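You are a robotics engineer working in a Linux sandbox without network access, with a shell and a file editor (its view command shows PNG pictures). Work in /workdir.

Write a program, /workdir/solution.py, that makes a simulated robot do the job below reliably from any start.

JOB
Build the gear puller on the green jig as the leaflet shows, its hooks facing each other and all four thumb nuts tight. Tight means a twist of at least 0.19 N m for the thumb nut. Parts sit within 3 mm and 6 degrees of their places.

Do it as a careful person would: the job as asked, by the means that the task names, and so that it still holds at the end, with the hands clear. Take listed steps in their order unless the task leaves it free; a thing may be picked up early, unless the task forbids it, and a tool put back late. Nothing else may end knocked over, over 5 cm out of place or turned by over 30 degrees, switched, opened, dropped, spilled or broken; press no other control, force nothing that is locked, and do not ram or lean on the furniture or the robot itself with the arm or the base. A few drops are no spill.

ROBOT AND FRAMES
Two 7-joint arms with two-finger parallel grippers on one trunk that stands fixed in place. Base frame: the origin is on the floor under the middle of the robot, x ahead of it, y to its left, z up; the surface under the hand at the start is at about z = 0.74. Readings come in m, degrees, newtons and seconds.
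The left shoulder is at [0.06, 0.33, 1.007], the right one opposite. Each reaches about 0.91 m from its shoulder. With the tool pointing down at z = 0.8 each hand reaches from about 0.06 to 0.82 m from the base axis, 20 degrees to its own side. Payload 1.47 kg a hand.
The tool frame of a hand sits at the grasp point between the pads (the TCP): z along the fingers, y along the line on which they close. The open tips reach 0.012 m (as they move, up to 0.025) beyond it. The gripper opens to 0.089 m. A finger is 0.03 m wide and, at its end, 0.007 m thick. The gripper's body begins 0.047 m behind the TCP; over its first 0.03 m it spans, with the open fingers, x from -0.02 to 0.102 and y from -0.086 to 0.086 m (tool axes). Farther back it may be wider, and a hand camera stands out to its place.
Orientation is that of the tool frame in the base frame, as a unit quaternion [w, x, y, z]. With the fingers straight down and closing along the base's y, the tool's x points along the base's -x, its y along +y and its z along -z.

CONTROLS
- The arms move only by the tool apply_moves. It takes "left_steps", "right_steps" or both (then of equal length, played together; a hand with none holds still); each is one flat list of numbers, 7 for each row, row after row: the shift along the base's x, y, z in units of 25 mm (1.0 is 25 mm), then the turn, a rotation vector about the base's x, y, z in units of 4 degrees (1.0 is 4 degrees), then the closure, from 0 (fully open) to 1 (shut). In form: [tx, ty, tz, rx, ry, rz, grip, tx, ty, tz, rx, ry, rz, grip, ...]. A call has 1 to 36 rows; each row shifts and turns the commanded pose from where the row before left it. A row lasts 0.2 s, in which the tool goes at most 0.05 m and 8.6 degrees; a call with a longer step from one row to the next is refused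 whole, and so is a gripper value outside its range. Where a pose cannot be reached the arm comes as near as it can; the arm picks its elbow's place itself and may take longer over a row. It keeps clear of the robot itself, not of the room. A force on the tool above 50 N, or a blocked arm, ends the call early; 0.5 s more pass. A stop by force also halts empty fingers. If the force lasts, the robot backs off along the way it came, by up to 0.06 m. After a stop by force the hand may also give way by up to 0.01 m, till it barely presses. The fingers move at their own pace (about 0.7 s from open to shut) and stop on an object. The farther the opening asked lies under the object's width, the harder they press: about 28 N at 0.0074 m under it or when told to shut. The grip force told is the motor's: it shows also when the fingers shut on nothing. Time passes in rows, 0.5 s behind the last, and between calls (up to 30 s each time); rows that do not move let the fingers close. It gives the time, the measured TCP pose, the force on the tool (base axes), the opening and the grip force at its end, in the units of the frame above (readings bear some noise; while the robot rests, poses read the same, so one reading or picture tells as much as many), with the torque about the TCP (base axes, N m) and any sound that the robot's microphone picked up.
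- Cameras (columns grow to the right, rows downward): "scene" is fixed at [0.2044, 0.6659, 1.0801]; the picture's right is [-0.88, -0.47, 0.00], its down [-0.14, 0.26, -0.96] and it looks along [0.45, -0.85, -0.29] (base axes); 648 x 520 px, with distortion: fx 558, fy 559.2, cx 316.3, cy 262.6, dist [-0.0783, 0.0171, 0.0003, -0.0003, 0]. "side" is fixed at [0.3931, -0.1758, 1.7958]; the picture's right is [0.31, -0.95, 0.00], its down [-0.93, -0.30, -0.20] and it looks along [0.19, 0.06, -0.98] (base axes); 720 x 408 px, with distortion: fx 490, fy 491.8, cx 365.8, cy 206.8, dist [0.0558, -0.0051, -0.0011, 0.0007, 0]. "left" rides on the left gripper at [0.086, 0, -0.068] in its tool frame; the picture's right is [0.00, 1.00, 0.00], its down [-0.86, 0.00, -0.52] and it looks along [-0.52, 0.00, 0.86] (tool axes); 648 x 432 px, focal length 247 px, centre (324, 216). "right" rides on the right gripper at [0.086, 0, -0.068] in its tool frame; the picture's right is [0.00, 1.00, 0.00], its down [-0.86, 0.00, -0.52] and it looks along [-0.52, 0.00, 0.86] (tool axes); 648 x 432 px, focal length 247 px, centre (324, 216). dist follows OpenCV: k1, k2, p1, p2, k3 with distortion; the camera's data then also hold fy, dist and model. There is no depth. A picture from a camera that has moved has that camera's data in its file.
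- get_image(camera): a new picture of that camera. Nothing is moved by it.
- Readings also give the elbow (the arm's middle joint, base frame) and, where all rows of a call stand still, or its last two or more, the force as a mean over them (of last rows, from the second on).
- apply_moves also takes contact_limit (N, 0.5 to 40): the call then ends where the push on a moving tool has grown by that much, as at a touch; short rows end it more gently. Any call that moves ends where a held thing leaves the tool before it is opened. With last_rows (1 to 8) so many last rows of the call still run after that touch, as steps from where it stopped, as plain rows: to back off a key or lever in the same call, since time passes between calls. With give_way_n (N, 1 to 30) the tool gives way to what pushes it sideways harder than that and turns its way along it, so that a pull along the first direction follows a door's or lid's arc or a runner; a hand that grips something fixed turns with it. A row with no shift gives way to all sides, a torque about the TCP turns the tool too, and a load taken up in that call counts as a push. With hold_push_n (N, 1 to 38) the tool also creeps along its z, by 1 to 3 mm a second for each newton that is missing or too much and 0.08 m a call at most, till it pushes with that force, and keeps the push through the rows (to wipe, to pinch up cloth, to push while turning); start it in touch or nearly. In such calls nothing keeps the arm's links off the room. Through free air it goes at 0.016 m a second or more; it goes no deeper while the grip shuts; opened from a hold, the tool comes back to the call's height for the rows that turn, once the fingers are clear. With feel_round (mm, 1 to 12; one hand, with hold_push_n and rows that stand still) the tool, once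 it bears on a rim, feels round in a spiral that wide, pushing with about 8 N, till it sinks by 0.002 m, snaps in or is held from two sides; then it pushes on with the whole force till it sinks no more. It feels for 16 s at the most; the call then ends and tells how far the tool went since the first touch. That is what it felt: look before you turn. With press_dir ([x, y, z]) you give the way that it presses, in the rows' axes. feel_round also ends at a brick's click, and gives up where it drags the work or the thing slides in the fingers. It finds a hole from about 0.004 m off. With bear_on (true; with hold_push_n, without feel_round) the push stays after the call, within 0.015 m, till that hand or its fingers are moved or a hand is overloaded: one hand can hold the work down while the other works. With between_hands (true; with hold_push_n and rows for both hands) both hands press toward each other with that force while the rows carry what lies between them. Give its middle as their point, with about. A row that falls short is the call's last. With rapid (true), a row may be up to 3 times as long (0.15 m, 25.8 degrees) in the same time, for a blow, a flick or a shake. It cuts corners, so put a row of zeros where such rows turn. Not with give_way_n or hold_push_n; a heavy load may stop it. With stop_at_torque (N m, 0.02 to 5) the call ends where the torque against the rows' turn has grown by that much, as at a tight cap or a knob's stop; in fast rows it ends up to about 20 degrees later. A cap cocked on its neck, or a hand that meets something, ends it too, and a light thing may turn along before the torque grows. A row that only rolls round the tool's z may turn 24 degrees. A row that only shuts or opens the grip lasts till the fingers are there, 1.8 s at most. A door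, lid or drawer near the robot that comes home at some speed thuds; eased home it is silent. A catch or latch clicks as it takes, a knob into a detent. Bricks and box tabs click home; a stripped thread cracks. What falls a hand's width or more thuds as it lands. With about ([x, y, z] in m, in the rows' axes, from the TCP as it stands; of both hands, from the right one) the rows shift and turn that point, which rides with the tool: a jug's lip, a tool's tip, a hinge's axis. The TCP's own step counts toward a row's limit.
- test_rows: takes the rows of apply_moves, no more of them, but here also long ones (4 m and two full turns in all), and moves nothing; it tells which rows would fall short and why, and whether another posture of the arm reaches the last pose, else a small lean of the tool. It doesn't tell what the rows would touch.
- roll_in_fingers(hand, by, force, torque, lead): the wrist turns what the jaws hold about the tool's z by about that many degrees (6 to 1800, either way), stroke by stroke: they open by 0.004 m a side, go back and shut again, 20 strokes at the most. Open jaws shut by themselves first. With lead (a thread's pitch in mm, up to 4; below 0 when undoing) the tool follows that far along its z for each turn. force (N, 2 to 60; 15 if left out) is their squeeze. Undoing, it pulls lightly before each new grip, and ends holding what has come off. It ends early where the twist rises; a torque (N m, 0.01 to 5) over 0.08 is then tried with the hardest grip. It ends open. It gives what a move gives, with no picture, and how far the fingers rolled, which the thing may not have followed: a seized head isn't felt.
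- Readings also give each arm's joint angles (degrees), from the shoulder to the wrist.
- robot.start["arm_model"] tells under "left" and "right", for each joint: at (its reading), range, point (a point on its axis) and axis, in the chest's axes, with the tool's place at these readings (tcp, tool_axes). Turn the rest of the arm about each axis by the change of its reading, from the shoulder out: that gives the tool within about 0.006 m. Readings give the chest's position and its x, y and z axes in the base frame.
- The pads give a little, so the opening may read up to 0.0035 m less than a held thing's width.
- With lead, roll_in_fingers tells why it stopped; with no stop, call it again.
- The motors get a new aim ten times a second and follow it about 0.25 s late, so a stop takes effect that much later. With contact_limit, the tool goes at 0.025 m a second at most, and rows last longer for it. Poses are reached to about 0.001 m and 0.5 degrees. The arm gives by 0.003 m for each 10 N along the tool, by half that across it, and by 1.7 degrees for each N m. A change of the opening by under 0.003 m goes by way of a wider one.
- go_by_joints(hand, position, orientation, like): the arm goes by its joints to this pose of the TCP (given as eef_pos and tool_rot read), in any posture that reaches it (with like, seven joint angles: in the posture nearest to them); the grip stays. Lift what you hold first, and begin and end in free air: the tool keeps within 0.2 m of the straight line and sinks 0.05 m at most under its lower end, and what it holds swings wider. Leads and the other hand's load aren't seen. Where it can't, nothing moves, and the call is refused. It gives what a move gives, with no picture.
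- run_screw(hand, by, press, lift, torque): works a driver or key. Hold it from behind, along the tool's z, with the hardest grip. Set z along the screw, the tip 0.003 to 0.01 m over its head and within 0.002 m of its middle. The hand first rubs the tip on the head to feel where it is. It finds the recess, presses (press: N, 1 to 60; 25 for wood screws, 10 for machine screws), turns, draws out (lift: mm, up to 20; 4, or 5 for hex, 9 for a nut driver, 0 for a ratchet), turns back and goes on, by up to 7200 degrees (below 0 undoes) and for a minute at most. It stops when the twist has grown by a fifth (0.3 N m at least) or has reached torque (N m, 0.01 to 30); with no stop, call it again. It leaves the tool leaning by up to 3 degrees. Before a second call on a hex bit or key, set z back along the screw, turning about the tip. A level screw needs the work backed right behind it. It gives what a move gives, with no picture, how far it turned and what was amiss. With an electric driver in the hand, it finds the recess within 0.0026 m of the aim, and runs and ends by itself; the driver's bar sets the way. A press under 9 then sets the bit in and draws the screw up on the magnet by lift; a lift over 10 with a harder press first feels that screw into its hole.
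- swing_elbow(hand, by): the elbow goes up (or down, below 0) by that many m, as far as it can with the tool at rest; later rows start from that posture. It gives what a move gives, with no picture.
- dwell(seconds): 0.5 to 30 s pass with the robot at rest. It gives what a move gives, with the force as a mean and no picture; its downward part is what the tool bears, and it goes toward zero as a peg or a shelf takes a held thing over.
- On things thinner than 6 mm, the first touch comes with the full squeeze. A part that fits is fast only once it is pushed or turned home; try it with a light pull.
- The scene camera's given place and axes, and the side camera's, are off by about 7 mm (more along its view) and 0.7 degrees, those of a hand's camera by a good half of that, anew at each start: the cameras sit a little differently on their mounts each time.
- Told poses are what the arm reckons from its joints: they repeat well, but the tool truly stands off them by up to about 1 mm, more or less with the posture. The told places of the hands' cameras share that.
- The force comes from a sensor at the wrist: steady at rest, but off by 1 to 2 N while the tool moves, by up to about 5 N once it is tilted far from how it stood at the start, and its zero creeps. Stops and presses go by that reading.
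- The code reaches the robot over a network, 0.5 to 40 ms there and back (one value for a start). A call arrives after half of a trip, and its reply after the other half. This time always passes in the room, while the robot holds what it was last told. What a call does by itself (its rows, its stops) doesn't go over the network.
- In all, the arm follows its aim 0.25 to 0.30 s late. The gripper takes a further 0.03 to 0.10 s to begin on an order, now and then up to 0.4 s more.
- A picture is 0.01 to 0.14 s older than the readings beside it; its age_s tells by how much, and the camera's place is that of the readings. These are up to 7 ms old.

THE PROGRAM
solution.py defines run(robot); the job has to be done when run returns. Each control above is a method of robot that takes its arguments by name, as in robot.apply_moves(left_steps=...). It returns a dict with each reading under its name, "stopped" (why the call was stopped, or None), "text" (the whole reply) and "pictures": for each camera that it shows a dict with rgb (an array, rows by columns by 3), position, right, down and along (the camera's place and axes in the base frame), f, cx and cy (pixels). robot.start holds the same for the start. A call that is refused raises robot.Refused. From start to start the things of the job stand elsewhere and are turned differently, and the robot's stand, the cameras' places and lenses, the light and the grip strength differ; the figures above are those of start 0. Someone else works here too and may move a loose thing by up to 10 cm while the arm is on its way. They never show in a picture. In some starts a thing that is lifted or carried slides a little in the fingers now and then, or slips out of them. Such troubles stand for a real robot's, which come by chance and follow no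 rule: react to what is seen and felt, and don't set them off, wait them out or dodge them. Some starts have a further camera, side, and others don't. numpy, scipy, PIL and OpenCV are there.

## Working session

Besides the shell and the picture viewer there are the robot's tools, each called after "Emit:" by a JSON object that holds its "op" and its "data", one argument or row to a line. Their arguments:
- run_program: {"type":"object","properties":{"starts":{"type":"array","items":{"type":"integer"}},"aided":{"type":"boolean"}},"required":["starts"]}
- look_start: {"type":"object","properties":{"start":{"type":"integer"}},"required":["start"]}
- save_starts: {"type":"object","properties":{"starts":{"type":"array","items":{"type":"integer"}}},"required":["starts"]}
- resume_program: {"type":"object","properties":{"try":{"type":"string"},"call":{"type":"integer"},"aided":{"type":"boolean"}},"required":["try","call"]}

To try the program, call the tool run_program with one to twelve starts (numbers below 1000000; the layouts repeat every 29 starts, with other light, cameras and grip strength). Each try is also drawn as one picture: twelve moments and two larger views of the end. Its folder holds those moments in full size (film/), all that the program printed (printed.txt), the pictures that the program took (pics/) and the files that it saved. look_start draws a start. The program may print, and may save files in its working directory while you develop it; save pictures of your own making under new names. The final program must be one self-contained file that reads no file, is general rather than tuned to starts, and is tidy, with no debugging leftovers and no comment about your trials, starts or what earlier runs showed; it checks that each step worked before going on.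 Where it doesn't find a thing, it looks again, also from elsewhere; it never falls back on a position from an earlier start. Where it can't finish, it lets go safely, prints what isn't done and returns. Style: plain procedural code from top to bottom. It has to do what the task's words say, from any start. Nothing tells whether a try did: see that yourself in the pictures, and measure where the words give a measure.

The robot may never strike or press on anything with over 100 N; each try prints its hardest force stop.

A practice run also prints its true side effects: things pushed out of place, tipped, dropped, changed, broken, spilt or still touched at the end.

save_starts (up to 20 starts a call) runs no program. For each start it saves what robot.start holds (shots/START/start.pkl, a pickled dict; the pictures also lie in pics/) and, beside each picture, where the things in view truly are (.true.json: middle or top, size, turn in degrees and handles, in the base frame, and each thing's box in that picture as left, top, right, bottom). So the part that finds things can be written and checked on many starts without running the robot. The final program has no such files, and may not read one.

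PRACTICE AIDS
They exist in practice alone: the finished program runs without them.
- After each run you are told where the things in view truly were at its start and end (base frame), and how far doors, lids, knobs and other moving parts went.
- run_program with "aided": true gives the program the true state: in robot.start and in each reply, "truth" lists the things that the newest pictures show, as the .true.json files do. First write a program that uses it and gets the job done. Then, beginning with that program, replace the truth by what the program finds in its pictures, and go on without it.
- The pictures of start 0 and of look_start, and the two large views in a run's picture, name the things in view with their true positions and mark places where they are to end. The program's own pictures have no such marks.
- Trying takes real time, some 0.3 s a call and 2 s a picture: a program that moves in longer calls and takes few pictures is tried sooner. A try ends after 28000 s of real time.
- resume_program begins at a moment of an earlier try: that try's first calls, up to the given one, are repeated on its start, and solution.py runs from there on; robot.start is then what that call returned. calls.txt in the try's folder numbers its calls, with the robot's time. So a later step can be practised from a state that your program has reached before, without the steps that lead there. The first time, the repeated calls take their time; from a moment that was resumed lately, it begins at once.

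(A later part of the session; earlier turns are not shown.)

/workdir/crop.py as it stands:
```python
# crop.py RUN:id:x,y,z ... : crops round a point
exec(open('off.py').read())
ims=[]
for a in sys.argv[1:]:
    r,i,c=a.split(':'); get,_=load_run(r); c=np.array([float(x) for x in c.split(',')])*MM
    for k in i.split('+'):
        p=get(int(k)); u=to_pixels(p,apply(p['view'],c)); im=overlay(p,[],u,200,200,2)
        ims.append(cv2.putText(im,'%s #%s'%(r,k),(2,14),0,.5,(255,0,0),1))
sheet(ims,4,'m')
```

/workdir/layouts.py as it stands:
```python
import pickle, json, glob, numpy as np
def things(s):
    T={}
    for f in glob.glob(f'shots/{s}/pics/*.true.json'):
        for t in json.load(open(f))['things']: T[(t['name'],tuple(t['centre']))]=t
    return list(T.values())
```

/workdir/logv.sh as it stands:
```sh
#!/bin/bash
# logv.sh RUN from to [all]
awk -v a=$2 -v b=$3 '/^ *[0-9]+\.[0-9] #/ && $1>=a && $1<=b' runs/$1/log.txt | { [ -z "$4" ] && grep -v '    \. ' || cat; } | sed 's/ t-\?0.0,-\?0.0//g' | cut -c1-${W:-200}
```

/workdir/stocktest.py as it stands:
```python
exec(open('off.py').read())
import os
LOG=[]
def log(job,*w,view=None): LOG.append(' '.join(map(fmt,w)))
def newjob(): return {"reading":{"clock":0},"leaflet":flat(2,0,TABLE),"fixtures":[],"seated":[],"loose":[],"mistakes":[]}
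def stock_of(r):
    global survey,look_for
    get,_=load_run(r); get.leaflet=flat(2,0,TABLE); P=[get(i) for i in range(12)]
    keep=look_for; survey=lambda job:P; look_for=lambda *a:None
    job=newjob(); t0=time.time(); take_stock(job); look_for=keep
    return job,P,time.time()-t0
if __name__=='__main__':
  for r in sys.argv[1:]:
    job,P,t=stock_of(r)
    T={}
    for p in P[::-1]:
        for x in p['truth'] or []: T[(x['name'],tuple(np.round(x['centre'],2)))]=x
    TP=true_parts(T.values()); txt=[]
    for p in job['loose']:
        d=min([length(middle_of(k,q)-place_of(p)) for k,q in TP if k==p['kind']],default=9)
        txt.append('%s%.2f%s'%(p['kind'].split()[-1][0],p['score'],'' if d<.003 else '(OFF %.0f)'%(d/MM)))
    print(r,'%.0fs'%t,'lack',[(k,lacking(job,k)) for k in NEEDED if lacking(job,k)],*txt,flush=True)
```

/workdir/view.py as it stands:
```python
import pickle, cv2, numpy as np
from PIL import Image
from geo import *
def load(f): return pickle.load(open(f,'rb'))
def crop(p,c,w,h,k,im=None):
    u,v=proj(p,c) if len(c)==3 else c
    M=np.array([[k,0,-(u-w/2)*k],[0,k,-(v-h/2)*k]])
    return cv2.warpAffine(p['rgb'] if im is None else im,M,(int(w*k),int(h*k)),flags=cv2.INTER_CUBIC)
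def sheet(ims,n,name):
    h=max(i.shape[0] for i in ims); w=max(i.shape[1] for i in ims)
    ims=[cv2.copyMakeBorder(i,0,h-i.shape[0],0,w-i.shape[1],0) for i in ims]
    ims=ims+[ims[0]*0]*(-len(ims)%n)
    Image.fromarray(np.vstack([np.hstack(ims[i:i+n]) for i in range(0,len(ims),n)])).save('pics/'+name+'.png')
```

```bash
cd /workdir && cat src/i_seat.py src/z_debug.py; cat build.py
```

```text
# ---------------------------------------------------------------- seating parts on the jig

def refit_jig(job, picture, hold):
    """Fits the jig and what is seated on it anew, as this hand sees it from here."""
    jig = job["jig"]["pose"]
    things = [job["jig"]] + job["seated"]
    covers = [(SHAPES[thing["kind"]], picture["view"] @ thing["pose"]) for thing in things]
    in_hand = [picture["fingers"], (SHAPES[hold["part"]["kind"]], inverse(picture["mount"]) @ hold["held"])]

    def change(values):
        return jig @ flat(values[0], values[1], 0, values[2]) @ inverse(jig)

    terms = [(picture, SHAPES[thing["kind"]], lambda v, at=thing["pose"]: picture["view"] @ change(v) @ at,
              in_hand + covers[:number] + covers[number + 1:]) for number, thing in enumerate(things)]
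    values, found, _ = fit(terms, (2 * MM, 2 * MM, 0.5))
    for thing in things:
        thing["pose"] = change(values) @ thing["pose"]
    log(job, "jig", found, show(job["jig"]["pose"]), view=[(t["kind"], t["pose"]) for t in things])  #DBG


def sink(job, hold, tool, allowed):
    """Lowers a held part onto its seat, feeling round for the way in if it stops high. Gives how high it stays."""
    hand = hold["hand"]
    high = lower(job, hand, raised(tool, -0.004), 0.0015, 4) - 0.004
    log(job, "down", (tool_of(job, hand) - tool)[:3, 3] / MM)  #DBG
    if high > allowed and is_held(job, hold):
        send(job, hand, [job["aim"][hand]] * 3, hold_push_n=8, feel_round=2 if high < 0.0045 else 3, press_dir=[0, 0, -1])
        log(job, "FELT", [l for l in job["reading"]["text"].split("\n") if not l.startswith(("left_", "right_", "chest", "truth"))])  #DBG
        job["aim"][hand] = tool_of(job, hand)
        lift(job, hand, 0.002)
        high = lower(job, hand, raised(job["aim"][hand], (tool - job["aim"][hand])[2, 3] - 0.004), 0.0015, 4) - 0.004
        log(job, "down", (tool_of(job, hand) - tool)[:3, 3] / MM)  #DBG
    return high


def is_on_seat(job, picture, part, least):
    place, found = fit_thing([picture], part["kind"], part["pose"], others=neighbours(job, part))
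    log(job, "seated", part["kind"], found, show(inverse(part["pose"]) @ place), view=(part["kind"], place))  #DBG
    is_there = found > least and length(middle_of(part["kind"], place) - place_of(part)) < 3 * MM
    return is_there and not looks_reversed(picture, part["kind"], place)


def looks_seated(job, hand, part):
    """Whether a part that has been let go of is seen on its seat, from where the hand is or else from elsewhere."""
    for away in (None, (-0.04, 0), (0, 0.05 * SIDE[hand])):
        picture = take_picture(job, hand) if away is None else look_over(job, hand, [place_of(part)[:2] + away], 0.97)[0]
        if is_on_seat(job, picture, part, 0.36):
            return True
    return False


def check_jig(job):
    """Looks whether the bolts and straps are still on their seats, and searches for those that have been knocked off."""
    middle, seated = job["jig"]["pose"][:2, 3], job["seated"]
    pictures = look_near(job, middle, NEAR_SPOTS[0])
    job["seated"] = [part for part in seated if any(is_on_seat(job, picture, part, 0.4) for picture in pictures)]
    log(job, "CHECKED JIG", len(seated), len(job["seated"]))  #DBG
    if len(job["seated"]) < len(seated):
        look_for(job, middle)


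def seat_part(job, hold, step):
    """Puts a held part on its seat and lets go. Gives whether it is there; if not, it is still held or has been lost.

    A nut that slides down its bolt without meeting the thread is upside down.
    """
    hand, part, seat, depth = hold["hand"], hold["part"], step["seat"], step["depth"]
    allowed = 0.0087 if part["kind"] == "nut" else 0.002
    for _ in range(4):
        cost, place, opening = best_seating(relief(job), hand, part["kind"], job["jig"]["pose"] @ seat, hold["held"], hold["width"])
        on_jig = inverse(job["jig"]["pose"]) @ place
        log(job, "SEAT", part["kind"], cost, show(place @ inverse(hold["held"])))  #DBG
        if cost == np.inf or not carry(job, hold, raised(place @ inverse(hold["held"]), depth + 0.009)):
            return False
        picture = take_picture(job, hand)
        if has_slid(job, picture, hold):
            continue
        refit_jig(job, picture, hold)
        tool = job["jig"]["pose"] @ on_jig @ inverse(hold["held"])
        send(job, hand, [raised(tool, depth + rise) for rise in (0.007, 0.005, 0.003)])
        high = sink(job, hold, tool, allowed) if is_held(job, hold) else np.inf
        if not is_held(job, hold):
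            return False
        if part["kind"] == "nut" and high < 0.004:
            part["kind"] = "upturned nut"
            lift(job, hand, depth + 0.009 - high)
            return False
        if high < max(allowed, depth - 0.006):
            part = {**part, "pose": job["jig"]["pose"] @ on_jig, "step": step}
            if part["kind"] == "nut":
                part["tight"] = screw_down(job, hold, part["pose"], high)
            let_go(job, hand, opening)
            if not looks_seated(job, hand, part):
                return False
            job["seated"].append(part)
            return True
        lift(job, hand, depth + 0.009 - high)
        if part["kind"] == "bolt":
            hold["held"] = hold["held"] @ flat(0, 0, 0, 20)
    return False


# ---------------------------------------------------------------- screwing the nuts down

NUT_GAP = 0.031
RESISTING, SNUG, TIGHT, FIRM = 0.08, 0.13, 0.19, 0.26


def stroke_for(job, hold, place):
    """The longest clockwise stroke about a nut that the arm has room for: the tool's pose at its start, and its angle."""
    hand, axis, points = hold["hand"], place[:3, 3], gripper_points(NUT_GAP, hold["width"])
    maps, tool, room = relief(job), place @ inverse(hold["held"]), {1: 0, -1: 0}
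    for sense in room:
        while room[sense] < 330 and tool_cost(maps, hand, swung(tool, axis, sense * (room[sense] + 6)), points) < np.inf:
            room[sense] += 6
    return {"hand": hand, "axis": axis, "start": swung(tool, axis, room[1]), "angle": room[1] + room[-1],
            "pace": 24 if tool[2, 2] < -0.998 else 8}


def twist(job, stroke, end, pace, lead=0.0, **options):
    """Turns the tool about the nut to an angle of its stroke, sinking by lead a turn. Gives whether a torque stopped it."""
    def angle_now():
        return (azimuth(stroke["start"][:, 0]) - azimuth(job["aim"][stroke["hand"]][:, 0]) + 15) % 360 - 15

    begin = angle_now()
    angles = np.linspace(begin, end, int(abs(end - begin) / pace) + 2)[1:]
    poses = [raised(swung(stroke["start"], stroke["axis"], -angle), max(stroke["high"] - lead * (angle - begin) / 360, -MM))
             for angle in angles]
    stopped = send(job, stroke["hand"], poses, rapid=pace > 8, **options)
    stroke["high"] -= lead * (angle_now() - begin) / 360
    return "torque" in (stopped or "")


def regrip(job, stroke, back_to):
    """Opens, turns back and grips the nut again. Gives the twist that the new grip itself puts on it."""
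    hand = stroke["hand"]
    work_fingers(job, hand, NUT_GAP)
    twist(job, stroke, back_to, stroke["pace"])
    free = job["reading"][hand + "_moment"][2]
    work_fingers(job, hand, 0)
    return job["reading"][hand + "_moment"][2] - free


def tighten(job, stroke, goal, pace):
    """One slow stroke with a new grip. Gives whether the nut stood up to this twist before the pads slipped."""
    end = min(stroke["angle"], 150)
    preload = regrip(job, stroke, max(end - 12 * pace, 0))
    felt = twist(job, stroke, end, pace, stop_at_torque=round(goal - min(preload, 0.1), 3))
    log(job, "tighten", goal, preload, felt, nut_truth(job, stroke))  #DBG
    return felt


def screw_down(job, hold, place, high):
    """Runs a nut down from the bolt's tip and tightens it. Gives whether it is felt to be tight.

    A weak grip slips before the nut is firm, but each such stroke takes it a little further.
    """
    stroke, firm = {**stroke_for(job, hold, place), "high": high}, 0
    log(job, "STROKE", stroke["angle"], stroke["pace"])  #DBG
    for _ in range(60):
        resists = twist(job, stroke, stroke["angle"], stroke["pace"], THREAD_PITCH * MM, stop_at_torque=RESISTING)
        if not is_held(job, hold):
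            return False
        log(job, "stroke", resists, stroke["high"] / MM, nut_truth(job, stroke))  #DBG
        if (resists and stroke["high"] < 0.001) or stroke["high"] < -0.005:
            break
        regrip(job, stroke, 0)
    if not any(tighten(job, stroke, SNUG, 3) for _ in range(50)):
        return False
    for _ in range(9 if job["reading"][hold["hand"] + "_finger_force"] > 25 else 15):
        firm += tighten(job, stroke, FIRM, 3)
        if firm == 2:
            return True
    return any(tighten(job, stroke, TIGHT, 2) for _ in range(20))


# ---------------------------------------------------------------- the job

MOST_TRIES = 28


def leaflet_steps():
    """The leaflet's steps in order: the kind of part, its seat on the jig, and how deep it sinks to get there."""
    def step(kind, point, side, z, yaw=0.0):
        depth = BOLT_HEAD if kind == "bolt" else BOLT_LENGTH - BOLT_HEAD - z
        return {"kind": kind, "seat": flat(point[0] * MM, side * point[1] * MM, z * MM, side * yaw), "depth": depth * MM, "tries": 0}

    def straps(z):
        return [step("strap", (FAR_POCKET + NEAR_POCKET) / 2, side, z, azimuth(FAR_POCKET - NEAR_POCKET)) for side in (1, -1)]

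    pockets = list(product((FAR_POCKET, NEAR_POCKET), (1, -1)))
    return ([step("bolt", point, side, -BOLT_HEAD, 30) for point, side in pockets]
            + straps(0)
            + [step("yoke", FAR_POCKET, 0, STRAP_THICK)]
            + [step(hand + " leg", NEAR_POCKET, side, STRAP_THICK, -1.8) for hand, side in SIDE.items()]
            + straps(STRAP_THICK + LEG_THICK)
            + [step("nut", point, side, 2 * STRAP_THICK + LEG_THICK) for point, side in pockets])


def plans_to_clear(job, steps, thing, gap):
    """Plans that move the other loose parts away that lie within this gap of a thing."""
    for part in job["loose"]:
        if family(part["kind"]) != family(thing["kind"]) and cdist(points_of(part)[:, :2], points_of(thing)[:, :2]).min() < gap:
            step = min(steps, key=lambda step: (step["kind"] != part["kind"], family(step["kind"]) != family(part["kind"])))
            yield plan_fetch(job, [part], step, only_move=True)


def plans_for(job, steps):
    """Plans that serve the first of the steps, the most pressing first.

    Before the yoke goes on, parts are moved that would end up under its spindle. A part that has fallen over or onto
    something comes before those that lie ready. If none can be taken, their neighbours are moved away.
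    """
    wanted = steps[0]["kind"]
    parts = [part for part in job["loose"] if family(part["kind"]) == family(wanted) and len(part.get("failed", [])) < 4]
    if wanted == "yoke":
        yield from plans_to_clear(job, steps, {"kind": wanted, "pose": job["jig"]["pose"] @ steps[0]["seat"]}, 0.015)
    astray = [[part] for part in parts if part["kind"] in FALLEN or part["pose"][2, 3] not in (TABLE, RAIL_TOP)]
    ready = [part for part in parts if part["kind"] == wanted]
    for group in astray + ([ready] if ready else [[part] for part in parts]):
        yield plan_fetch(job, group, steps[0])
    for part in parts:
        yield from plans_to_clear(job, steps, part, 0.025)


def try_plan(job, plan):
    """Fetches a part as planned and seats it, or else leaves it in a better place. If it gets lost, it is searched for.

    Until the yoke holds them down, whatever falls on the jig or is taken off it may knock the seated parts out.
    """
    hold, step = pick(job, plan), plan["step"]
    places = [place_of(plan["part"])[:2]]
    if hold and plan["direct"] and hold["part"]["kind"] != step["kind"]:
        turn_over(job, hold, step["kind"], plan["grasp"])
    elif hold and plan["direct"] and seat_part(job, hold, step):
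        hold = None
    if hold and not (is_held(job, hold) and put_down(job, hold, step)):
        log(job, "LOST", step["kind"])  #DBG
        places.append(job["aim"][hold["hand"]][:2, 3])
        release(job, hold["hand"])
        look_for(job, places[-1])
    at_jig = np.abs(places - job["jig"]["pose"][:2, 3]).max(axis=1).min() < 0.105
    if at_jig and job["seated"] and all(part["kind"] != "yoke" for part in job["seated"]):
        check_jig(job)


def open_steps(job):
    return [step for step in job["steps"] if all(part["step"] is not step for part in job["seated"])]


def assemble(job):
    """Takes the open steps in their order, until all are done or one has had as many tries as are sensible."""
    while (steps := open_steps(job)) and steps[0]["tries"] < MOST_TRIES:
        plan = next((plan for plan in plans_for(job, steps) if plan["cost"] < np.inf), None)
        if plan:
            steps[0]["tries"] += 1
            try_plan(job, plan)
        else:
            log(job, "NO PLAN")  #DBG
            steps[0]["tries"] += MOST_TRIES / 4
            look_anew(job, family(steps[0]["kind"]))


def look_anew(job, name):
    """Doubts what is known of the loose parts of this name, and searches for them again."""
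    parts = [part for part in job["loose"] if family(part["kind"]) == name]
    for part in parts:
        forget(job, part)
        job["mistakes"].append(part)
    look_for(job, place_of(parts[0])[:2] if parts else None)


def release(job, hand):
    """Sets down whatever the shut fingers still hold, right where they are, and opens them."""
    job["aim"][hand] = tool_of(job, hand)
    if job["grip"][hand] == 1:
        send(job, hand, [job["aim"][hand]] * 3)
        if opening_of(job, hand) > 3 * MM:
            lower(job, hand, raised(job["aim"][hand], TABLE - job["aim"][hand][2, 3]), 0.003, 4)
        let_go(job, hand, opening_of(job, hand) + 0.008, 0.02)


def run(robot):
    job = {"robot": robot, "reading": robot.start, "grip": dict.fromkeys(HANDS, 0.0), "mount": dict.fromkeys(HANDS, MOUNT),
           "steps": leaflet_steps(), "leaflet": flat(2, 0, TABLE), "fixtures": [], "seated": [], "loose": [], "mistakes": [],
           "earlier": []}
    job["aim"] = {hand: tool_of(job, hand) for hand in HANDS}
    try:
        if take_stock(job):
            assemble(job)
    except robot.Refused as refusal:
        print("Stopped early:", refusal)
    for hand in HANDS:
        release(job, hand)
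        park(job, hand)
    loose_nuts = sum(not part.get("tight", True) for part in job["seated"])
    if open_steps(job):
        print("Not done: these parts aren't in place:", ", ".join(step["kind"] for step in open_steps(job)))
    if loose_nuts:
        print("Not done: the full twist wasn't felt on", loose_nuts, "of the nuts.")


import pickle  #DBG
def fmt(v):  #DBG
    if isinstance(v, (float, np.floating)): return "%.3g" % v  #DBG
    if isinstance(v, np.ndarray): return "[" + " ".join("%.2f" % x if abs(x) < 1 else "%.1f" % x for x in v.ravel()) + "]"  #DBG
    return str(v)  #DBG
def show(T):  #DBG
    z = T[:3, 2] * (1 if T[2, 2] > 0 else -1)  #DBG
    return "(%.1f %.1f %.1f y%.1f t%.1f,%.1f)" % (*T[:3, 3] / MM, azimuth(T[:, 0]), *np.degrees(np.arcsin(z[:2])))  #DBG
def log(job, *words, view=None):  #DBG
    line = "%6.1f #%d " % (job["reading"].get("clock", 0), job.get("shots", 0) - 1) + " ".join(map(fmt, words))  #DBG
    open("log.txt", "a").write(line + "\n")  #DBG
    if view is not None: pickle.dump(("view", job["shots"] - 1, line, view), open("meta.pkl", "ab"))  #DBG
def log_reply(job, hand, what):  #DBG
    r = job["reading"]  #DBG
    extra = {k: v for k, v in r.items() if not k.startswith(("left_", "right_", "chest")) and k not in ("text", "pictures", "clock", "stopped", "truth") and "joints allow" not in k}  #DBG
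    log(job, "   .", hand[0], what, show(tool_of(job, hand)), "F", np.array(r[hand + "_force"]), "M", np.array(r[hand + "_moment"]), "op %.1f" % (r[hand + "_opening"] / MM), r[hand + "_finger_force"], (r["stopped"] or "")[:60], [k for k in extra if "stopped in" not in k] and extra or "", held_truth(job, hand))  #DBG
def log_picture(job, hand, picture):  #DBG
    job["shots"] = job.get("shots", 0) + 1  #DBG
    pickle.dump(("picture", job["shots"] - 1, hand, {k: picture[k] for k in ("tool", "opening", "mount", "f", "centre")}, job["truth"]), open("meta.pkl", "ab"))  #DBG
def nut_truth(job, stroke):  #DBG
    T = job["reading"].get("truth") or []  #DBG
    return [(t["name"][-4:], t["yaw"], t["centre"][2]) for t in T if length(np.array(t["centre"][:2]) - stroke["axis"][:2]) < .005]  #DBG
def held_truth(job, hand):  #DBG
    T = job["reading"].get("truth") or []; tool = tool_of(job, hand)  #DBG
    T = [t for t in T if length(np.array(t["centre"]) - apply(tool, (0, 0, .025))) < .05 and t["name"].split()[-1] in ("bolt", "nut", "strap", "yoke", "leg")]  #DBG
    if job["grip"][hand] < 1 or not T: return ""  #DBG
    t = min(T, key=lambda t: length(np.array(t["centre"]) - apply(tool, (0, 0, .025))))  #DBG
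    return "HT %s %.1f %.1f %.1f %d %.0f" % (t["name"].split()[-1], *apply(inverse(tool), t["centre"]) / MM, t["tilt"], wrapped(t["yaw"] - azimuth(tool[:, 0])))  #DBG
import glob, sys
text=''.join(open(f).read() for f in sorted(glob.glob('/workdir/src/*.py')))
if 'final' in sys.argv:
    text='\n'.join(l for l in text.split('\n') if not l.endswith('#DBG')).rstrip('\n')+'\n'
open('/workdir/solution.py','w').write(text); compile(text,'solution.py','exec'); print(len(text.split('\n')),'lines')
```

```bash
cd /workdir && ./logv.sh 023_start130 165 400 | cut -c1-160 | head -90
```

```text
 167.8 #25 down [0.33 0.37 -0.20]
 170.1 #26 seated bolt 0.737 (-0.1 0.6 0.0 y1.0)
 170.1 #26 PICK strap left True 0.955 (727.6 189.4 780.2 y-94.5) 0.032 0.0002
 176.2 #27 check strap 0.62 [0.62] (727.6 189.9 755.0 y85.6) was strap (727.6 189.4 755.0 y85.5)
 182.3 #27 touch -0.791
 184.4 #27    out 0
 185.8 #27 SEAT strap 0.0375 (664.4 79.2 777.4 y-25.9)
 187.4 #27 LOST strap
 191.1 #27 LOOK NEAR ['strap'] [0.71 0.17]
 203.4 #30 LOOK NEAR ['strap'] [0.71 0.17]
 226.6 #34 LOOK ALL OVER ['strap'] None
 291.9 #46 LOOK ALL OVER ['strap'] None
 396.6 #68    not strap 0.445 (269.0 91.7 784.9 y89.9 t11.8,-0.4) False
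 396.6 #68 found strap 0.401 (748.7 -169.9 755.0 y26.1)
 396.6 #68 PICK strap left True 0.962 (624.1 202.6 780.2 y-95.9) 0.032 0.0002
```

```bash
cd /workdir && ./logv.sh 023_start130 165 192 all | cut -c1-220
```

```text
 165.6 #25    . l rows 3  (632.8 -17.2 798.6 y-31.7 t-20.2,12.4) F [-0.10 0.50 -0.20] M [-0.06 -0.01 -0.03] op 7.7 23.7   
 167.8 #25    . l rows 9 {'contact_limit': 4} (633.8 -16.6 790.6 y-31.7 t-20.3,12.4) F [1.3 -0.20 0.70] M [-0.06 -0.04 -0.01] op 7.7 24 stopped in row 9 (left hand): the force on the tool changed   
 167.8 #25 down [0.33 0.37 -0.20]
 168.8 #25    . l rows 1  (632.7 -16.3 791.1 y-32.1 t-20.2,12.4) F [0.00 0.10 -0.10] M [-0.01 -0.01 0.00] op 20.8 0.2   
 170.1 #25    . l rows 4  (633.0 -16.5 831.3 y-32.0 t-20.2,12.5) F [-0.20 -0.10 -0.10] M [0.01 -0.04 0.01] op 20.8 0.1   
 170.1 #25    . miss l [-0.47 0.47 0.70] [-0.07 -0.00 -0.03] spare 148
 170.1 #26 seated bolt 0.737 (-0.1 0.6 0.0 y1.0)
 170.1 #26 PICK strap left True 0.955 (727.6 189.4 780.2 y-94.5) 0.032 0.0002
 174.1 #26    . l rows 12  (727.1 189.3 890.4 y-94.3 t-0.2,0.0) F [-0.10 0.30 -0.10] M [-0.04 -0.02 0.00] op 59.5 0   
 174.1 #26    . miss l [-0.55 -0.10 0.40] [-0.01 -0.16 0.17] spare 28.8
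 176.2 #26    . l rows 4  (727.5 190.0 821.3 y-94.3 t-0.2,0.0) F [-0.30 0.20 -0.40] M [-0.03 -0.05 0.01] op 59.5 0.1   
 176.2 #26    . miss l [-0.15 0.60 0.31] [-0.01 -0.16 0.17] spare 39.5
 176.2 #27 check strap 0.62 [0.62] (727.6 189.9 755.0 y85.6) was strap (727.6 189.4 755.0 y85.5)
 177.3 #27    . l rows 1  (727.5 190.1 821.3 y-94.3 t-0.2,0.0) F [-0.50 0.40 0.00] M [-0.07 -0.07 0.01] op 31.7 0.1   
 179.5 #27    . l rows 8 {'contact_limit': 5} (727.1 189.9 784.0 y-94.3 t-0.0,-0.2) F [-0.30 0.30 0.10] M [-0.04 -0.04 0.00] op 31.7 0.1   
 182.3 #27    . l rows 13 {'contact_limit': 2} (727.1 189.8 779.4 y-94.3) F [-0.60 0.40 0.60] M [-0.05 -0.06 0.02] op 31.7 0.1 stopped in row 12 (left hand): the force on the tool changed  
 182.3 #27 touch -0.791
 183.1 #27    . l rows 1  (727.5 189.9 780.5 y-94.3 t-0.2,0.0) F [-0.20 0.40 -0.30] M [-0.05 -0.03 0.00] op 31.7 0   
 184.4 #27    . l rows 1  (727.4 189.9 780.4 y-94.3 t-0.2,0.0) F [-0.20 0.20 0.00] M [-0.02 -0.02 0.01] op 19.5 23.2   
 184.4 #27    out 0
 185.8 #27    . l rows 4  (727.3 189.9 821.5 y-94.3 t-0.2,0.0) F [-0.30 0.50 -1.0] M [-0.08 -0.04 0.01] op 19.5 23.9   
 185.8 #27    . miss l [-0.26 0.00 0.50] [-0.01 -0.16 0.15] spare 39.7
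 185.8 #27 SEAT strap 0.0375 (664.4 79.2 777.4 y-25.9)
 187.4 #27    . l rows 14  (713.9 166.9 823.5 y-80.6 t0.2,-0.1) F [-0.80 -0.70 0.70] M [0.04 -0.12 -0.01] op 0.0 19.7 stopped in row 6 (left hand): the held thing left the tool;   
 187.4 #27    . miss l [0.00 0.00 0.00] [0.00 0.00 0.00] spare 46.5
 187.4 #27 LOST strap
 188.5 #27    . l rows 3  (714.5 169.0 823.5 y-80.6 t0.3,-0.1) F [-0.10 0.50 -0.10] M [-0.06 -0.01 0.00] op 0.0 19.6   
 189.4 #27    . l rows 1  (714.4 169.0 823.5 y-80.6 t0.3,-0.1) F [-0.20 0.30 -0.20] M [-0.04 -0.02 0.01] op 8.0 0.1   
 191.1 #27    . l rows 2  (714.7 168.9 842.9 y-80.6 t0.3,-0.2) F [-0.10 0.20 -0.30] M [-0.02 -0.01 0.00] op 8.0 0.1   
 191.1 #27    . miss l [0.80 2.0 -0.60] [0.16 0.01 -0.00] spare 44
 191.1 #27 LOOK NEAR ['strap'] [0.71 0.17]
```

```bash
cd /workdir && python3 crop.py 023_start130:28+29+30+31+32+33+34:728,172,765
```

```text
(no output)
```

View /workdir/pics/m.png

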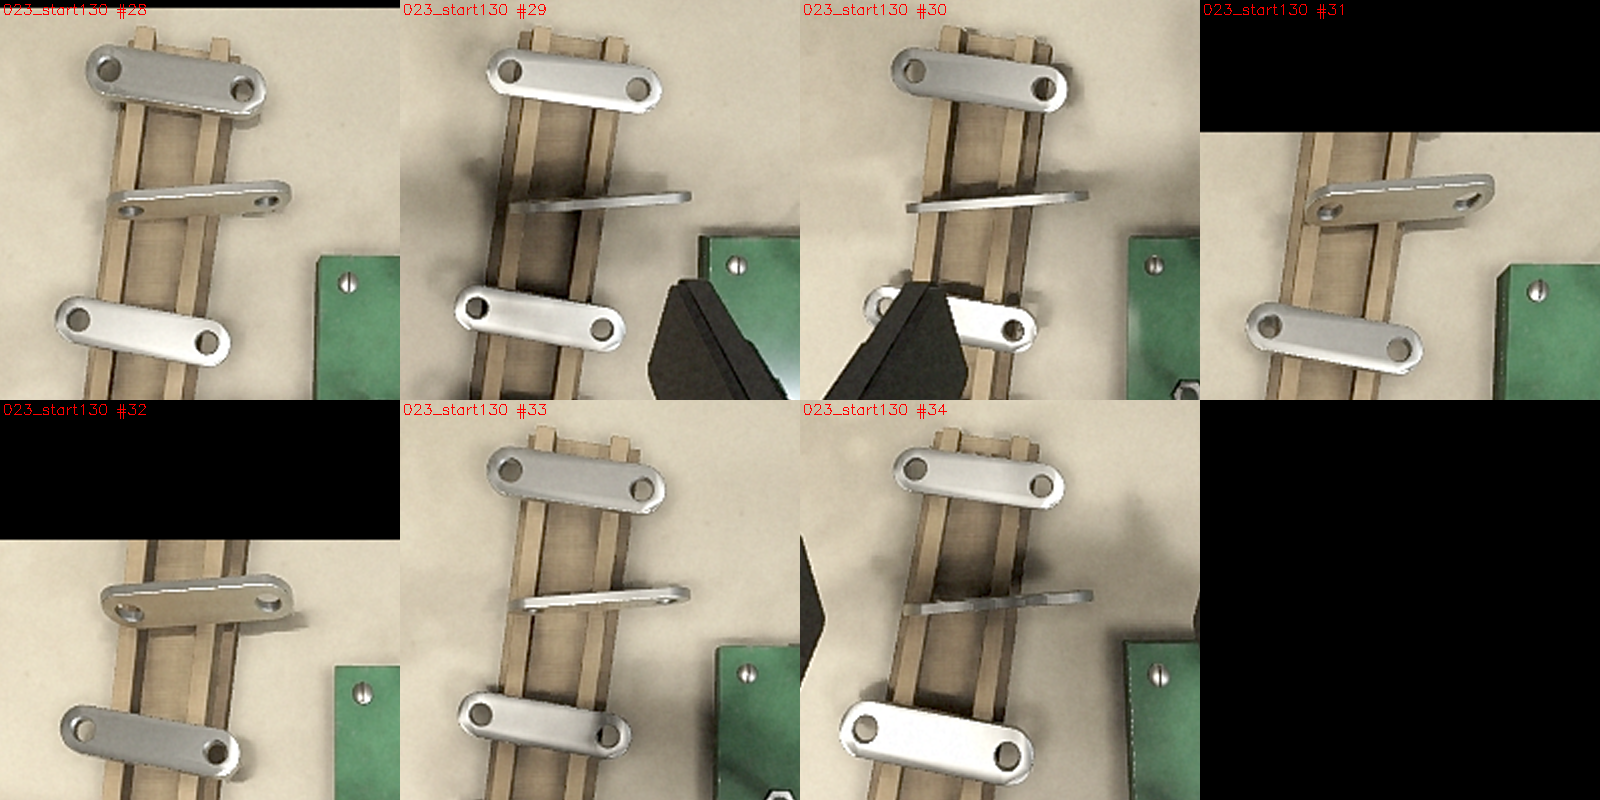

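```bash
cd /workdir && cp -r src src_v8 && ls *.py *.sh && cat off.py && cat droptest.py && cat ed.py
```

```text
boltstat.py
both.sh
build.py
crop.py
ctest.py
dev1.py
dev2.py
dev3.py
drops.py
dropsim.py
droptest.py
dtest.py
ed.py
ev.sh
events.sh
exp_drag.py
exp_drop.py
exp_drop2.py
exp_nut.py
exp_ratchet.py
exp_turn.py
exp_weak.py
fallsim.py
far.py
geo.py
heldstat.py
ht.py
kin0.py
layouts.py
leafchk.py
lib0.py
logv.sh
look.py
mkdrops.py
mtest.py
natdrops.py
off.py
plansim.py
setsim.py
settle.py
show_truth.py
solution.py
stest.py
stocktest.py
t1.py
t2.py
t3.py
t4.py
torq.py
view.py
ytest.py
ytile.py
import glob, pickle, time, json, sys
for f in sorted(glob.glob('/workdir/src/*.py')): exec(compile(open(f).read(),f,'exec'))
from view import load, sheet
from layouts import things
np.set_printoptions(precision=2,suppress=True,linewidth=170)
def oldpic(f):
    p=load(f); eef=np.eye(4); eef[:3,:3]=p['R']; eef[:3,3]=p['tcp']
    return dict(rgb=p['rgb'],smooth=cv2.GaussianBlur(p['rgb'].astype(np.float32),(0,0),0.6),f=247.1,centre=np.array([p['cx'],p['cy']])-.5,tool=eef,opening=p['opening'],truth=p['truth'],hand=p['hand'])
def oldsurvey(s):
    out=[]
    for h in ('left','right'):
        P=[oldpic('runs/005_start%d/sv_%s%d.pkl'%(s,h,i)) for i in range(6)]
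        m,f=camera_mount(P)
        for p in P: set_mount(p,m)
        out+=P
    return out
def overlay(pic,items,c=None,w=648,h=432,k=2,g=.7):
    "items: (shape, frame in camera, blockers)"
    u,v=(324,216) if c is None else c
    M=np.array([[k,0,-(u-w/2)*k],[0,k,-(v-h/2)*k]])
    im=cv2.warpAffine((255*(pic['rgb']/255.)**g).astype(np.uint8),M,(int(w*k),int(h*k)),flags=cv2.INTER_CUBIC)
    for shape,frame,bl in items:
        sh=visible_edges(pic,shape,frame,bl)
        for q in to_pixels(pic,apply(frame,shape['points'][sh]))*k+M[:,2]:
            cv2.circle(im,(int(q[0]*16),int(q[1]*16)),14,(255,0,255),-1,cv2.LINE_AA,4)
    return im
NAMES={'puller bolt':'bolt','thumb nut':'nut','link strap':'strap','red puller yoke':'yoke'}
def true_parts(T):
    out=[]
    for t in T:
        k=NAMES.get(t['name']); x,y,_=t['centre']; z=t['foot_top_z'][0]
        if t['name']=='puller leg':
            hook=1 if t['tilt']<90 else -1
            out.append(('right leg' if hook>0 else 'left leg',flat(x,y,z,t['yaw']+90*hook)@flat(.0437,-.005*hook,0)))
        elif k: out.append((k,flat(x,y,z,t['yaw']+(90 if k=='yoke' else 0))))
    return out
def load_run(name):
    "pictures (list) and views (list of (index, line, items))"
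    d='runs/'+name+'/'; files=[f for f in sorted(glob.glob(d+'pics/*.png'),key=lambda f:int(f.split('/')[-1].split('_')[0])) if not f.split('/')[-1].startswith('000')]
    metas,views=[],[]
    with open(d+'meta.pkl','rb') as f:
        while True:
            try: r=pickle.load(f)
            except EOFError: break
            if r[0]=='picture': metas.append(r)
            else: views.append((r[1],r[2],r[3] if isinstance(r[3],list) else [r[3]]))
    last={m[2]:m[3]['mount'] for m in metas}
    def get(i):
        _,_,hand,p,truth=metas[i]; p=dict(p); rgb=cv2.imread(files[i])[...,::-1].copy()
        p.update(rgb=rgb,smooth=cv2.GaussianBlur(rgb.astype(np.float32),(0,0),.6),truth=truth,hand=hand,leaflet=get.leaflet)
        set_mount(p,last[hand] if p['mount'] is MOUNT or np.allclose(p['mount'],MOUNT) else p['mount']); return p
    get.count=len(metas); get.leaflet=flat(2,0,TABLE)
    for l in open(d+'log.txt'):
        if 'leaflet (' in l:
            w=l.split('leaflet (')[1].split(); get.leaflet=flat(float(w[0])*MM,float(w[1])*MM,TABLE,float(w[3][1:].rstrip(')')))
            w=l.split('(')[1].split(); get.jig=flat(float(w[0])*MM,float(w[1])*MM,JIG_TOP,float(w[3][1:].rstrip(')'))); break
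    for h in last:
        if np.allclose(last[h],MOUNT): last[h]=camera_mount([get(i) for i in range(min(12,len(metas))) if metas[i][2]==h])[0]
    return get,views
def tile(p,items,text,size=300,span=None,g=.7):
    fr=[(SHAPES[k],p['view']@T,[p['fingers']]) for k,T in items]
    if fr:
        c=np.vstack([to_pixels(p,apply(f,s['corners'])) for s,f,_ in fr]).clip((0,0),(648,432)); w=span or max(70,(c.max(0)-c.min(0)).max()*1.25); c=(c.max(0)+c.min(0))/2
    else: c=np.array([324,240]); w=span or 260
    im=overlay(p,fr,c,w,w,size/w,g); im=cv2.resize(im,(size,size))
    cv2.putText(im,text,(2,14),0,.5,(0,0,0),3); cv2.putText(im,text,(2,14),0,.5,(255,255,0),1); return im
exec(open('stocktest.py').read().split("if __name__")[0])
import re
def cols(P,t):
    out=[]
    for picture in best_views(P,place_of(t)):
        pixels = to_pixels(picture, apply(picture["view"] @ t['pose'], LOOKS[t['kind']]["skin"] * MM)).astype(np.float32)[None]
        colours = cv2.remap(picture["smooth"], pixels, None, cv2.INTER_LINEAR, borderMode=cv2.BORDER_REPLICATE)[0]
        out.append('%.2f/%.2f/%.2f'%tuple((np.median(colours, axis=0) + 3) / (np.median(picture["smooth"][:200:8, ::8], axis=(0, 1)) + 3)))
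    return ' '.join(out)
for r in sys.argv[1:]:
    L=open('runs/%s/log.txt'%r).read().split('\n')
    if not any(' LOST ' in l for l in L): continue
    job0,_,_=stock_of(r); get,_=load_run(r)
    for i,l in enumerate(L):
        if ' LOST ' not in l: continue
        fam=l.split()[-1]; n=int(l.split()[1][1:]); P=[get(k) for k in range(n+1,min(n+4,get.count))]
        done=sum(' seated ' in x for x in L[:i]); steps=leaflet_steps()
        job=dict(job0); job['reading']={'clock':200}; job['mistakes']=[]
        job['seated']=[]; T={}
        # true state: newest truth per place
        TT=[t for p in P for t in p['truth'] or []]; U=[]
        for t in TT:
            if not any(u['name']==t['name'] and length(np.array(u['centre'])-t['centre'])<.004 for u in U): U.append(t)
        for st in steps:
            at=job['jig']['pose']@st['seat']
            if any(u['name'].endswith(family(st['kind'])) and length(np.array(u['centre'])-middle_of(st['kind'],at))<.007 for u in U): job['seated'].append({'kind':st['kind'],'pose':at})
        job['loose']=[p for p in job0['loose'] if any(u['name'].endswith(family(p['kind'])) and length(np.array(u['centre'])-place_of(p))<.007 for u in U)]
        known=job['seated']+job['loose']
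        miss=[u for u in U if u['name'].endswith(fam) and not any(family(k['kind'])==fam and length(np.array(u['centre'])-place_of(k))<.007 for k in known)]
        w=next((x for x in L[i:] if 'LOOK NEAR' in x),None); near=np.mean([inverse(p['view'])[:2,3] for p in P],0)
        near=np.array(miss[0]['centre'][:2])+[.03,-.03] if miss else near
        t0=time.time(); kinds=[k for k in LIES if family(k)==fam]
        things=[t for k in kinds for t in search(P,work_place(job,near),k,12)]; dt=time.time()-t0
        print(r,l.split()[0],'#%d'%n,fam,'%.0fs'%dt,'TRUE',[(u['centre'],u['tilt']) for u in miss])
        for t in sorted(things,key=lambda t:-t['score']):
            ok=is_plausible(job,t); d=min([length(np.array(u['centre'])-place_of(t)) for u in miss],default=9)
            if ok and t['score']>.39 or d<.006: print('     ',t['kind'],'%.2f'%t['score'],ok,'d%.1f'%(d/MM),show(t['pose']),cols(P,t))
        sys.stdout.flush()
def sub(f,a,b):
    f='/workdir/src/'+[x for x in __import__('os').listdir('/workdir/src') if x.startswith(f+'_')][0]
    s=open(f).read(); assert s.count(a)==1,(f,a,s.count(a)); open(f,'w').write(s.replace(a,b))
```

```bash
cd /workdir && cat natdrops.py dropsim.py exp_drop2.py; ls runs | tr '\n' ' '; df -h . | tail -1
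```

```text
import glob,re,sys,numpy as np
for f in sorted(glob.glob('runs/01[457]_*/log.txt')+glob.glob('runs/01[89]_*/log.txt')+glob.glob('runs/02*/log.txt')):
    L=open(f).read().split('\n'); j=next((l for l in L if 'leaflet (' in l),None)
    if not j: continue
    J=np.array([float(x) for x in j.split('(')[1].split()[:2]])
    for i,l in enumerate(L):
        if ' LOST ' in l and not any('FORCED' in x for x in L[i-6:i]):
            nx=next((x for x in L[i:] if ' found ' in x),'')
            m=re.search(r'\(([-\d.]+) ([-\d.]+) ([-\d.]+)',nx); p=np.array([float(x) for x in m.groups()]) if m else np.zeros(3)
            d=p[:2]-J; print(f[5:-8],l.split()[0],l.split()[-1],' '.join(nx.split()[3:5]),'rel %.0f %.0f z%.0f'%(*d,p[2]),'ON JIG' if abs(d).max()<100 else '')
# random landings of a part during its step: can it be planned?
exec(open('plansim.py').read().split("if __name__")[0])
rng=np.random.default_rng(int(sys.argv[1])); fam=sys.argv[2]; N=int(sys.argv[3])
import copy
bad=0
for n in range(N):
    s=int(rng.integers(29)); job=fake(s); job['mistakes']=[]; steps=leaflet_steps()
    idx=[i for i,st in enumerate(steps) if family(st['kind'])==fam]; i=idx[-1] if fam!='strap' else idx[-1]
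    # seat everything before
    for st in steps[:i]:
        c=[p for p in job['loose'] if p['kind']==st['kind']]; p=min(c,key=lambda p:length(place_of(p)-job['jig']['pose'][:3,3])); forget(job,p)
        job['seated'].append({'kind':st['kind'],'pose':job['jig']['pose']@st['seat']})
    p=[p for p in job['loose'] if p['kind']==steps[i]['kind']][0]; forget(job,p)
    a=place_of(p); b=(job['jig']['pose']@steps[i]['seat'])[:3,3]
    for _ in range(200):
        m=a+(b-a)*rng.uniform(0,1)+rng.normal(0,.03,3); K=[k for k in LIES if family(k)==fam]; kind=K[rng.integers(len(K))]
        th={'kind':kind,'pose':flat(m[0],m[1],TABLE,rng.uniform(0,360))@pose(-middle_of(kind,pose())*[1,1,0])}
        P=points_of(th); P=P[P[:,2]>TABLE+1*MM]
        if depths(P,everything(job)).max()<-0.5*MM and (apply(inverse(job['leaflet']),P)[:,0]<0).all(): break
    job['loose'].append(th); gap=-max(depths(P+[0,0,0],[t]).max() if False else -cdist(P[:,:2],points_of(t)[:,:2]).min() for t in everything(job) if t is not th)
    out=sim(s,job,True,(i,1))[0]
    if 'NO' in out or 'END' in out: bad+=1; print(s,kind,'gap %.0f'%(gap/MM),out[:150],flush=True)
print(fam,bad,'of',N)


import zlib
real_carry = carry
def carry(job, hold, target):
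    "practice only: lets go of the part on the way now and then, to exercise the recovery"
    if "rng" not in job: job["rng"] = np.random.default_rng(zlib.crc32(job["robot"].start["pictures"]["left"]["rgb"].tobytes())); job["forced"] = 0
    rng, hand, corners = job["rng"], hold["hand"], SHAPES[hold["part"]["kind"]]["corners"]
    hanging = max(tool[2, 3] - apply(tool @ hold["held"], corners)[:, 2].min() for tool in (job["aim"][hand], target))
    way = crossing(job, hand, target, TABLE + 0.06 + hanging + hold["sag"])
    if not way or not is_held(job, hold) or job["forced"] >= 8 or rng.random() > {"bolt": .35, "nut": .35, "strap": .3}.get(family(hold["part"]["kind"]), .3):
        return real_carry(job, hold, target)
    poses = [job["aim"][hand]]
    for t in [*way, target]: poses += way_between(hand, poses[-1], t, 0.03)
    if len(poses) < 6: return real_carry(job, hold, target)
    n = int(rng.integers(3, len(poses) - 1))
    job["forced"] += 1
    if send(job, hand, poses[1:n]): return False
    set_opening(job, hand, min(hold["width"] + 0.008, WIDE_OPEN))
    send(job, hand, poses[n:n + 2])
    log(job, "FORCED DROP", hold["part"]["kind"], n, len(poses), show(tool_of(job, hand)))
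    work_fingers(job, hand, 0)
    return False
def screw_down(job, hold, place, high):
    "practice only: two turns instead of the whole thread"
    stroke = {**stroke_for(job, hold, place), "high": high}
    twist(job, stroke, stroke["angle"], stroke["pace"], THREAD_PITCH * MM, stop_at_torque=RESISTING)
    place[2, 3] += stroke["high"]
    return True
003_start0 004_start0 005_start0 005_start1 005_start13 005_start14 005_start16 005_start25 005_start3 005_start9 006_start1 006_start12 006_start22 007_start12 008_start12 009_start0 009_start1 009_start12 009_start2 009_start25 009_start8 010_start0 010_start1 010_start15 010_start18 010_start19 010_start2 010_start21 010_start23 010_start25 010_start28 010_start6 010_start8 011_start20 011_start22 012_start22 013_start18 014_start13 014_start15 014_start17 014_start2 014_start23 014_start25 014_start26 014_start28 014_start3 014_start4 014_start6 014_start7 015_start10 015_start11 015_start14 015_start16 015_start20 015_start22 015_start23 015_start25 015_start28 015_start5 015_start7 015_start9 016_start11 017_start0 017_start1 017_start12 017_start18 017_start19 017_start2 017_start21 017_start23 017_start24 017_start27 017_start6 017_start8 018_start1 018_start24 019_start32 019_start33 019_start34 019_start36 019_start38 019_start39 019_start40 019_start42 019_start43 019_start44 019_start45 019_start46 020_start100 020_start101 020_start102 020_start103 020_start104 020_start105 020_start106 020_start107 020_start108 020_start109 020_start110 020_start111 021_start47 021_start48 021_start49 021_start50 021_start51 021_start52 021_start53 021_start54 021_start55 021_start56 021_start57 021_start58 022_start112 022_start113 022_start114 022_start115 022_start116 022_start117 022_start118 022_start119 022_start120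 022_start121 022_start122 022_start123 023_start124 023_start125 023_start126 023_start127 023_start128 023_start129 023_start130 023_start131 023_start132 023_start133 023_start134 023_start135 /dev/vda        252G  7.6G   74G  10% /
```

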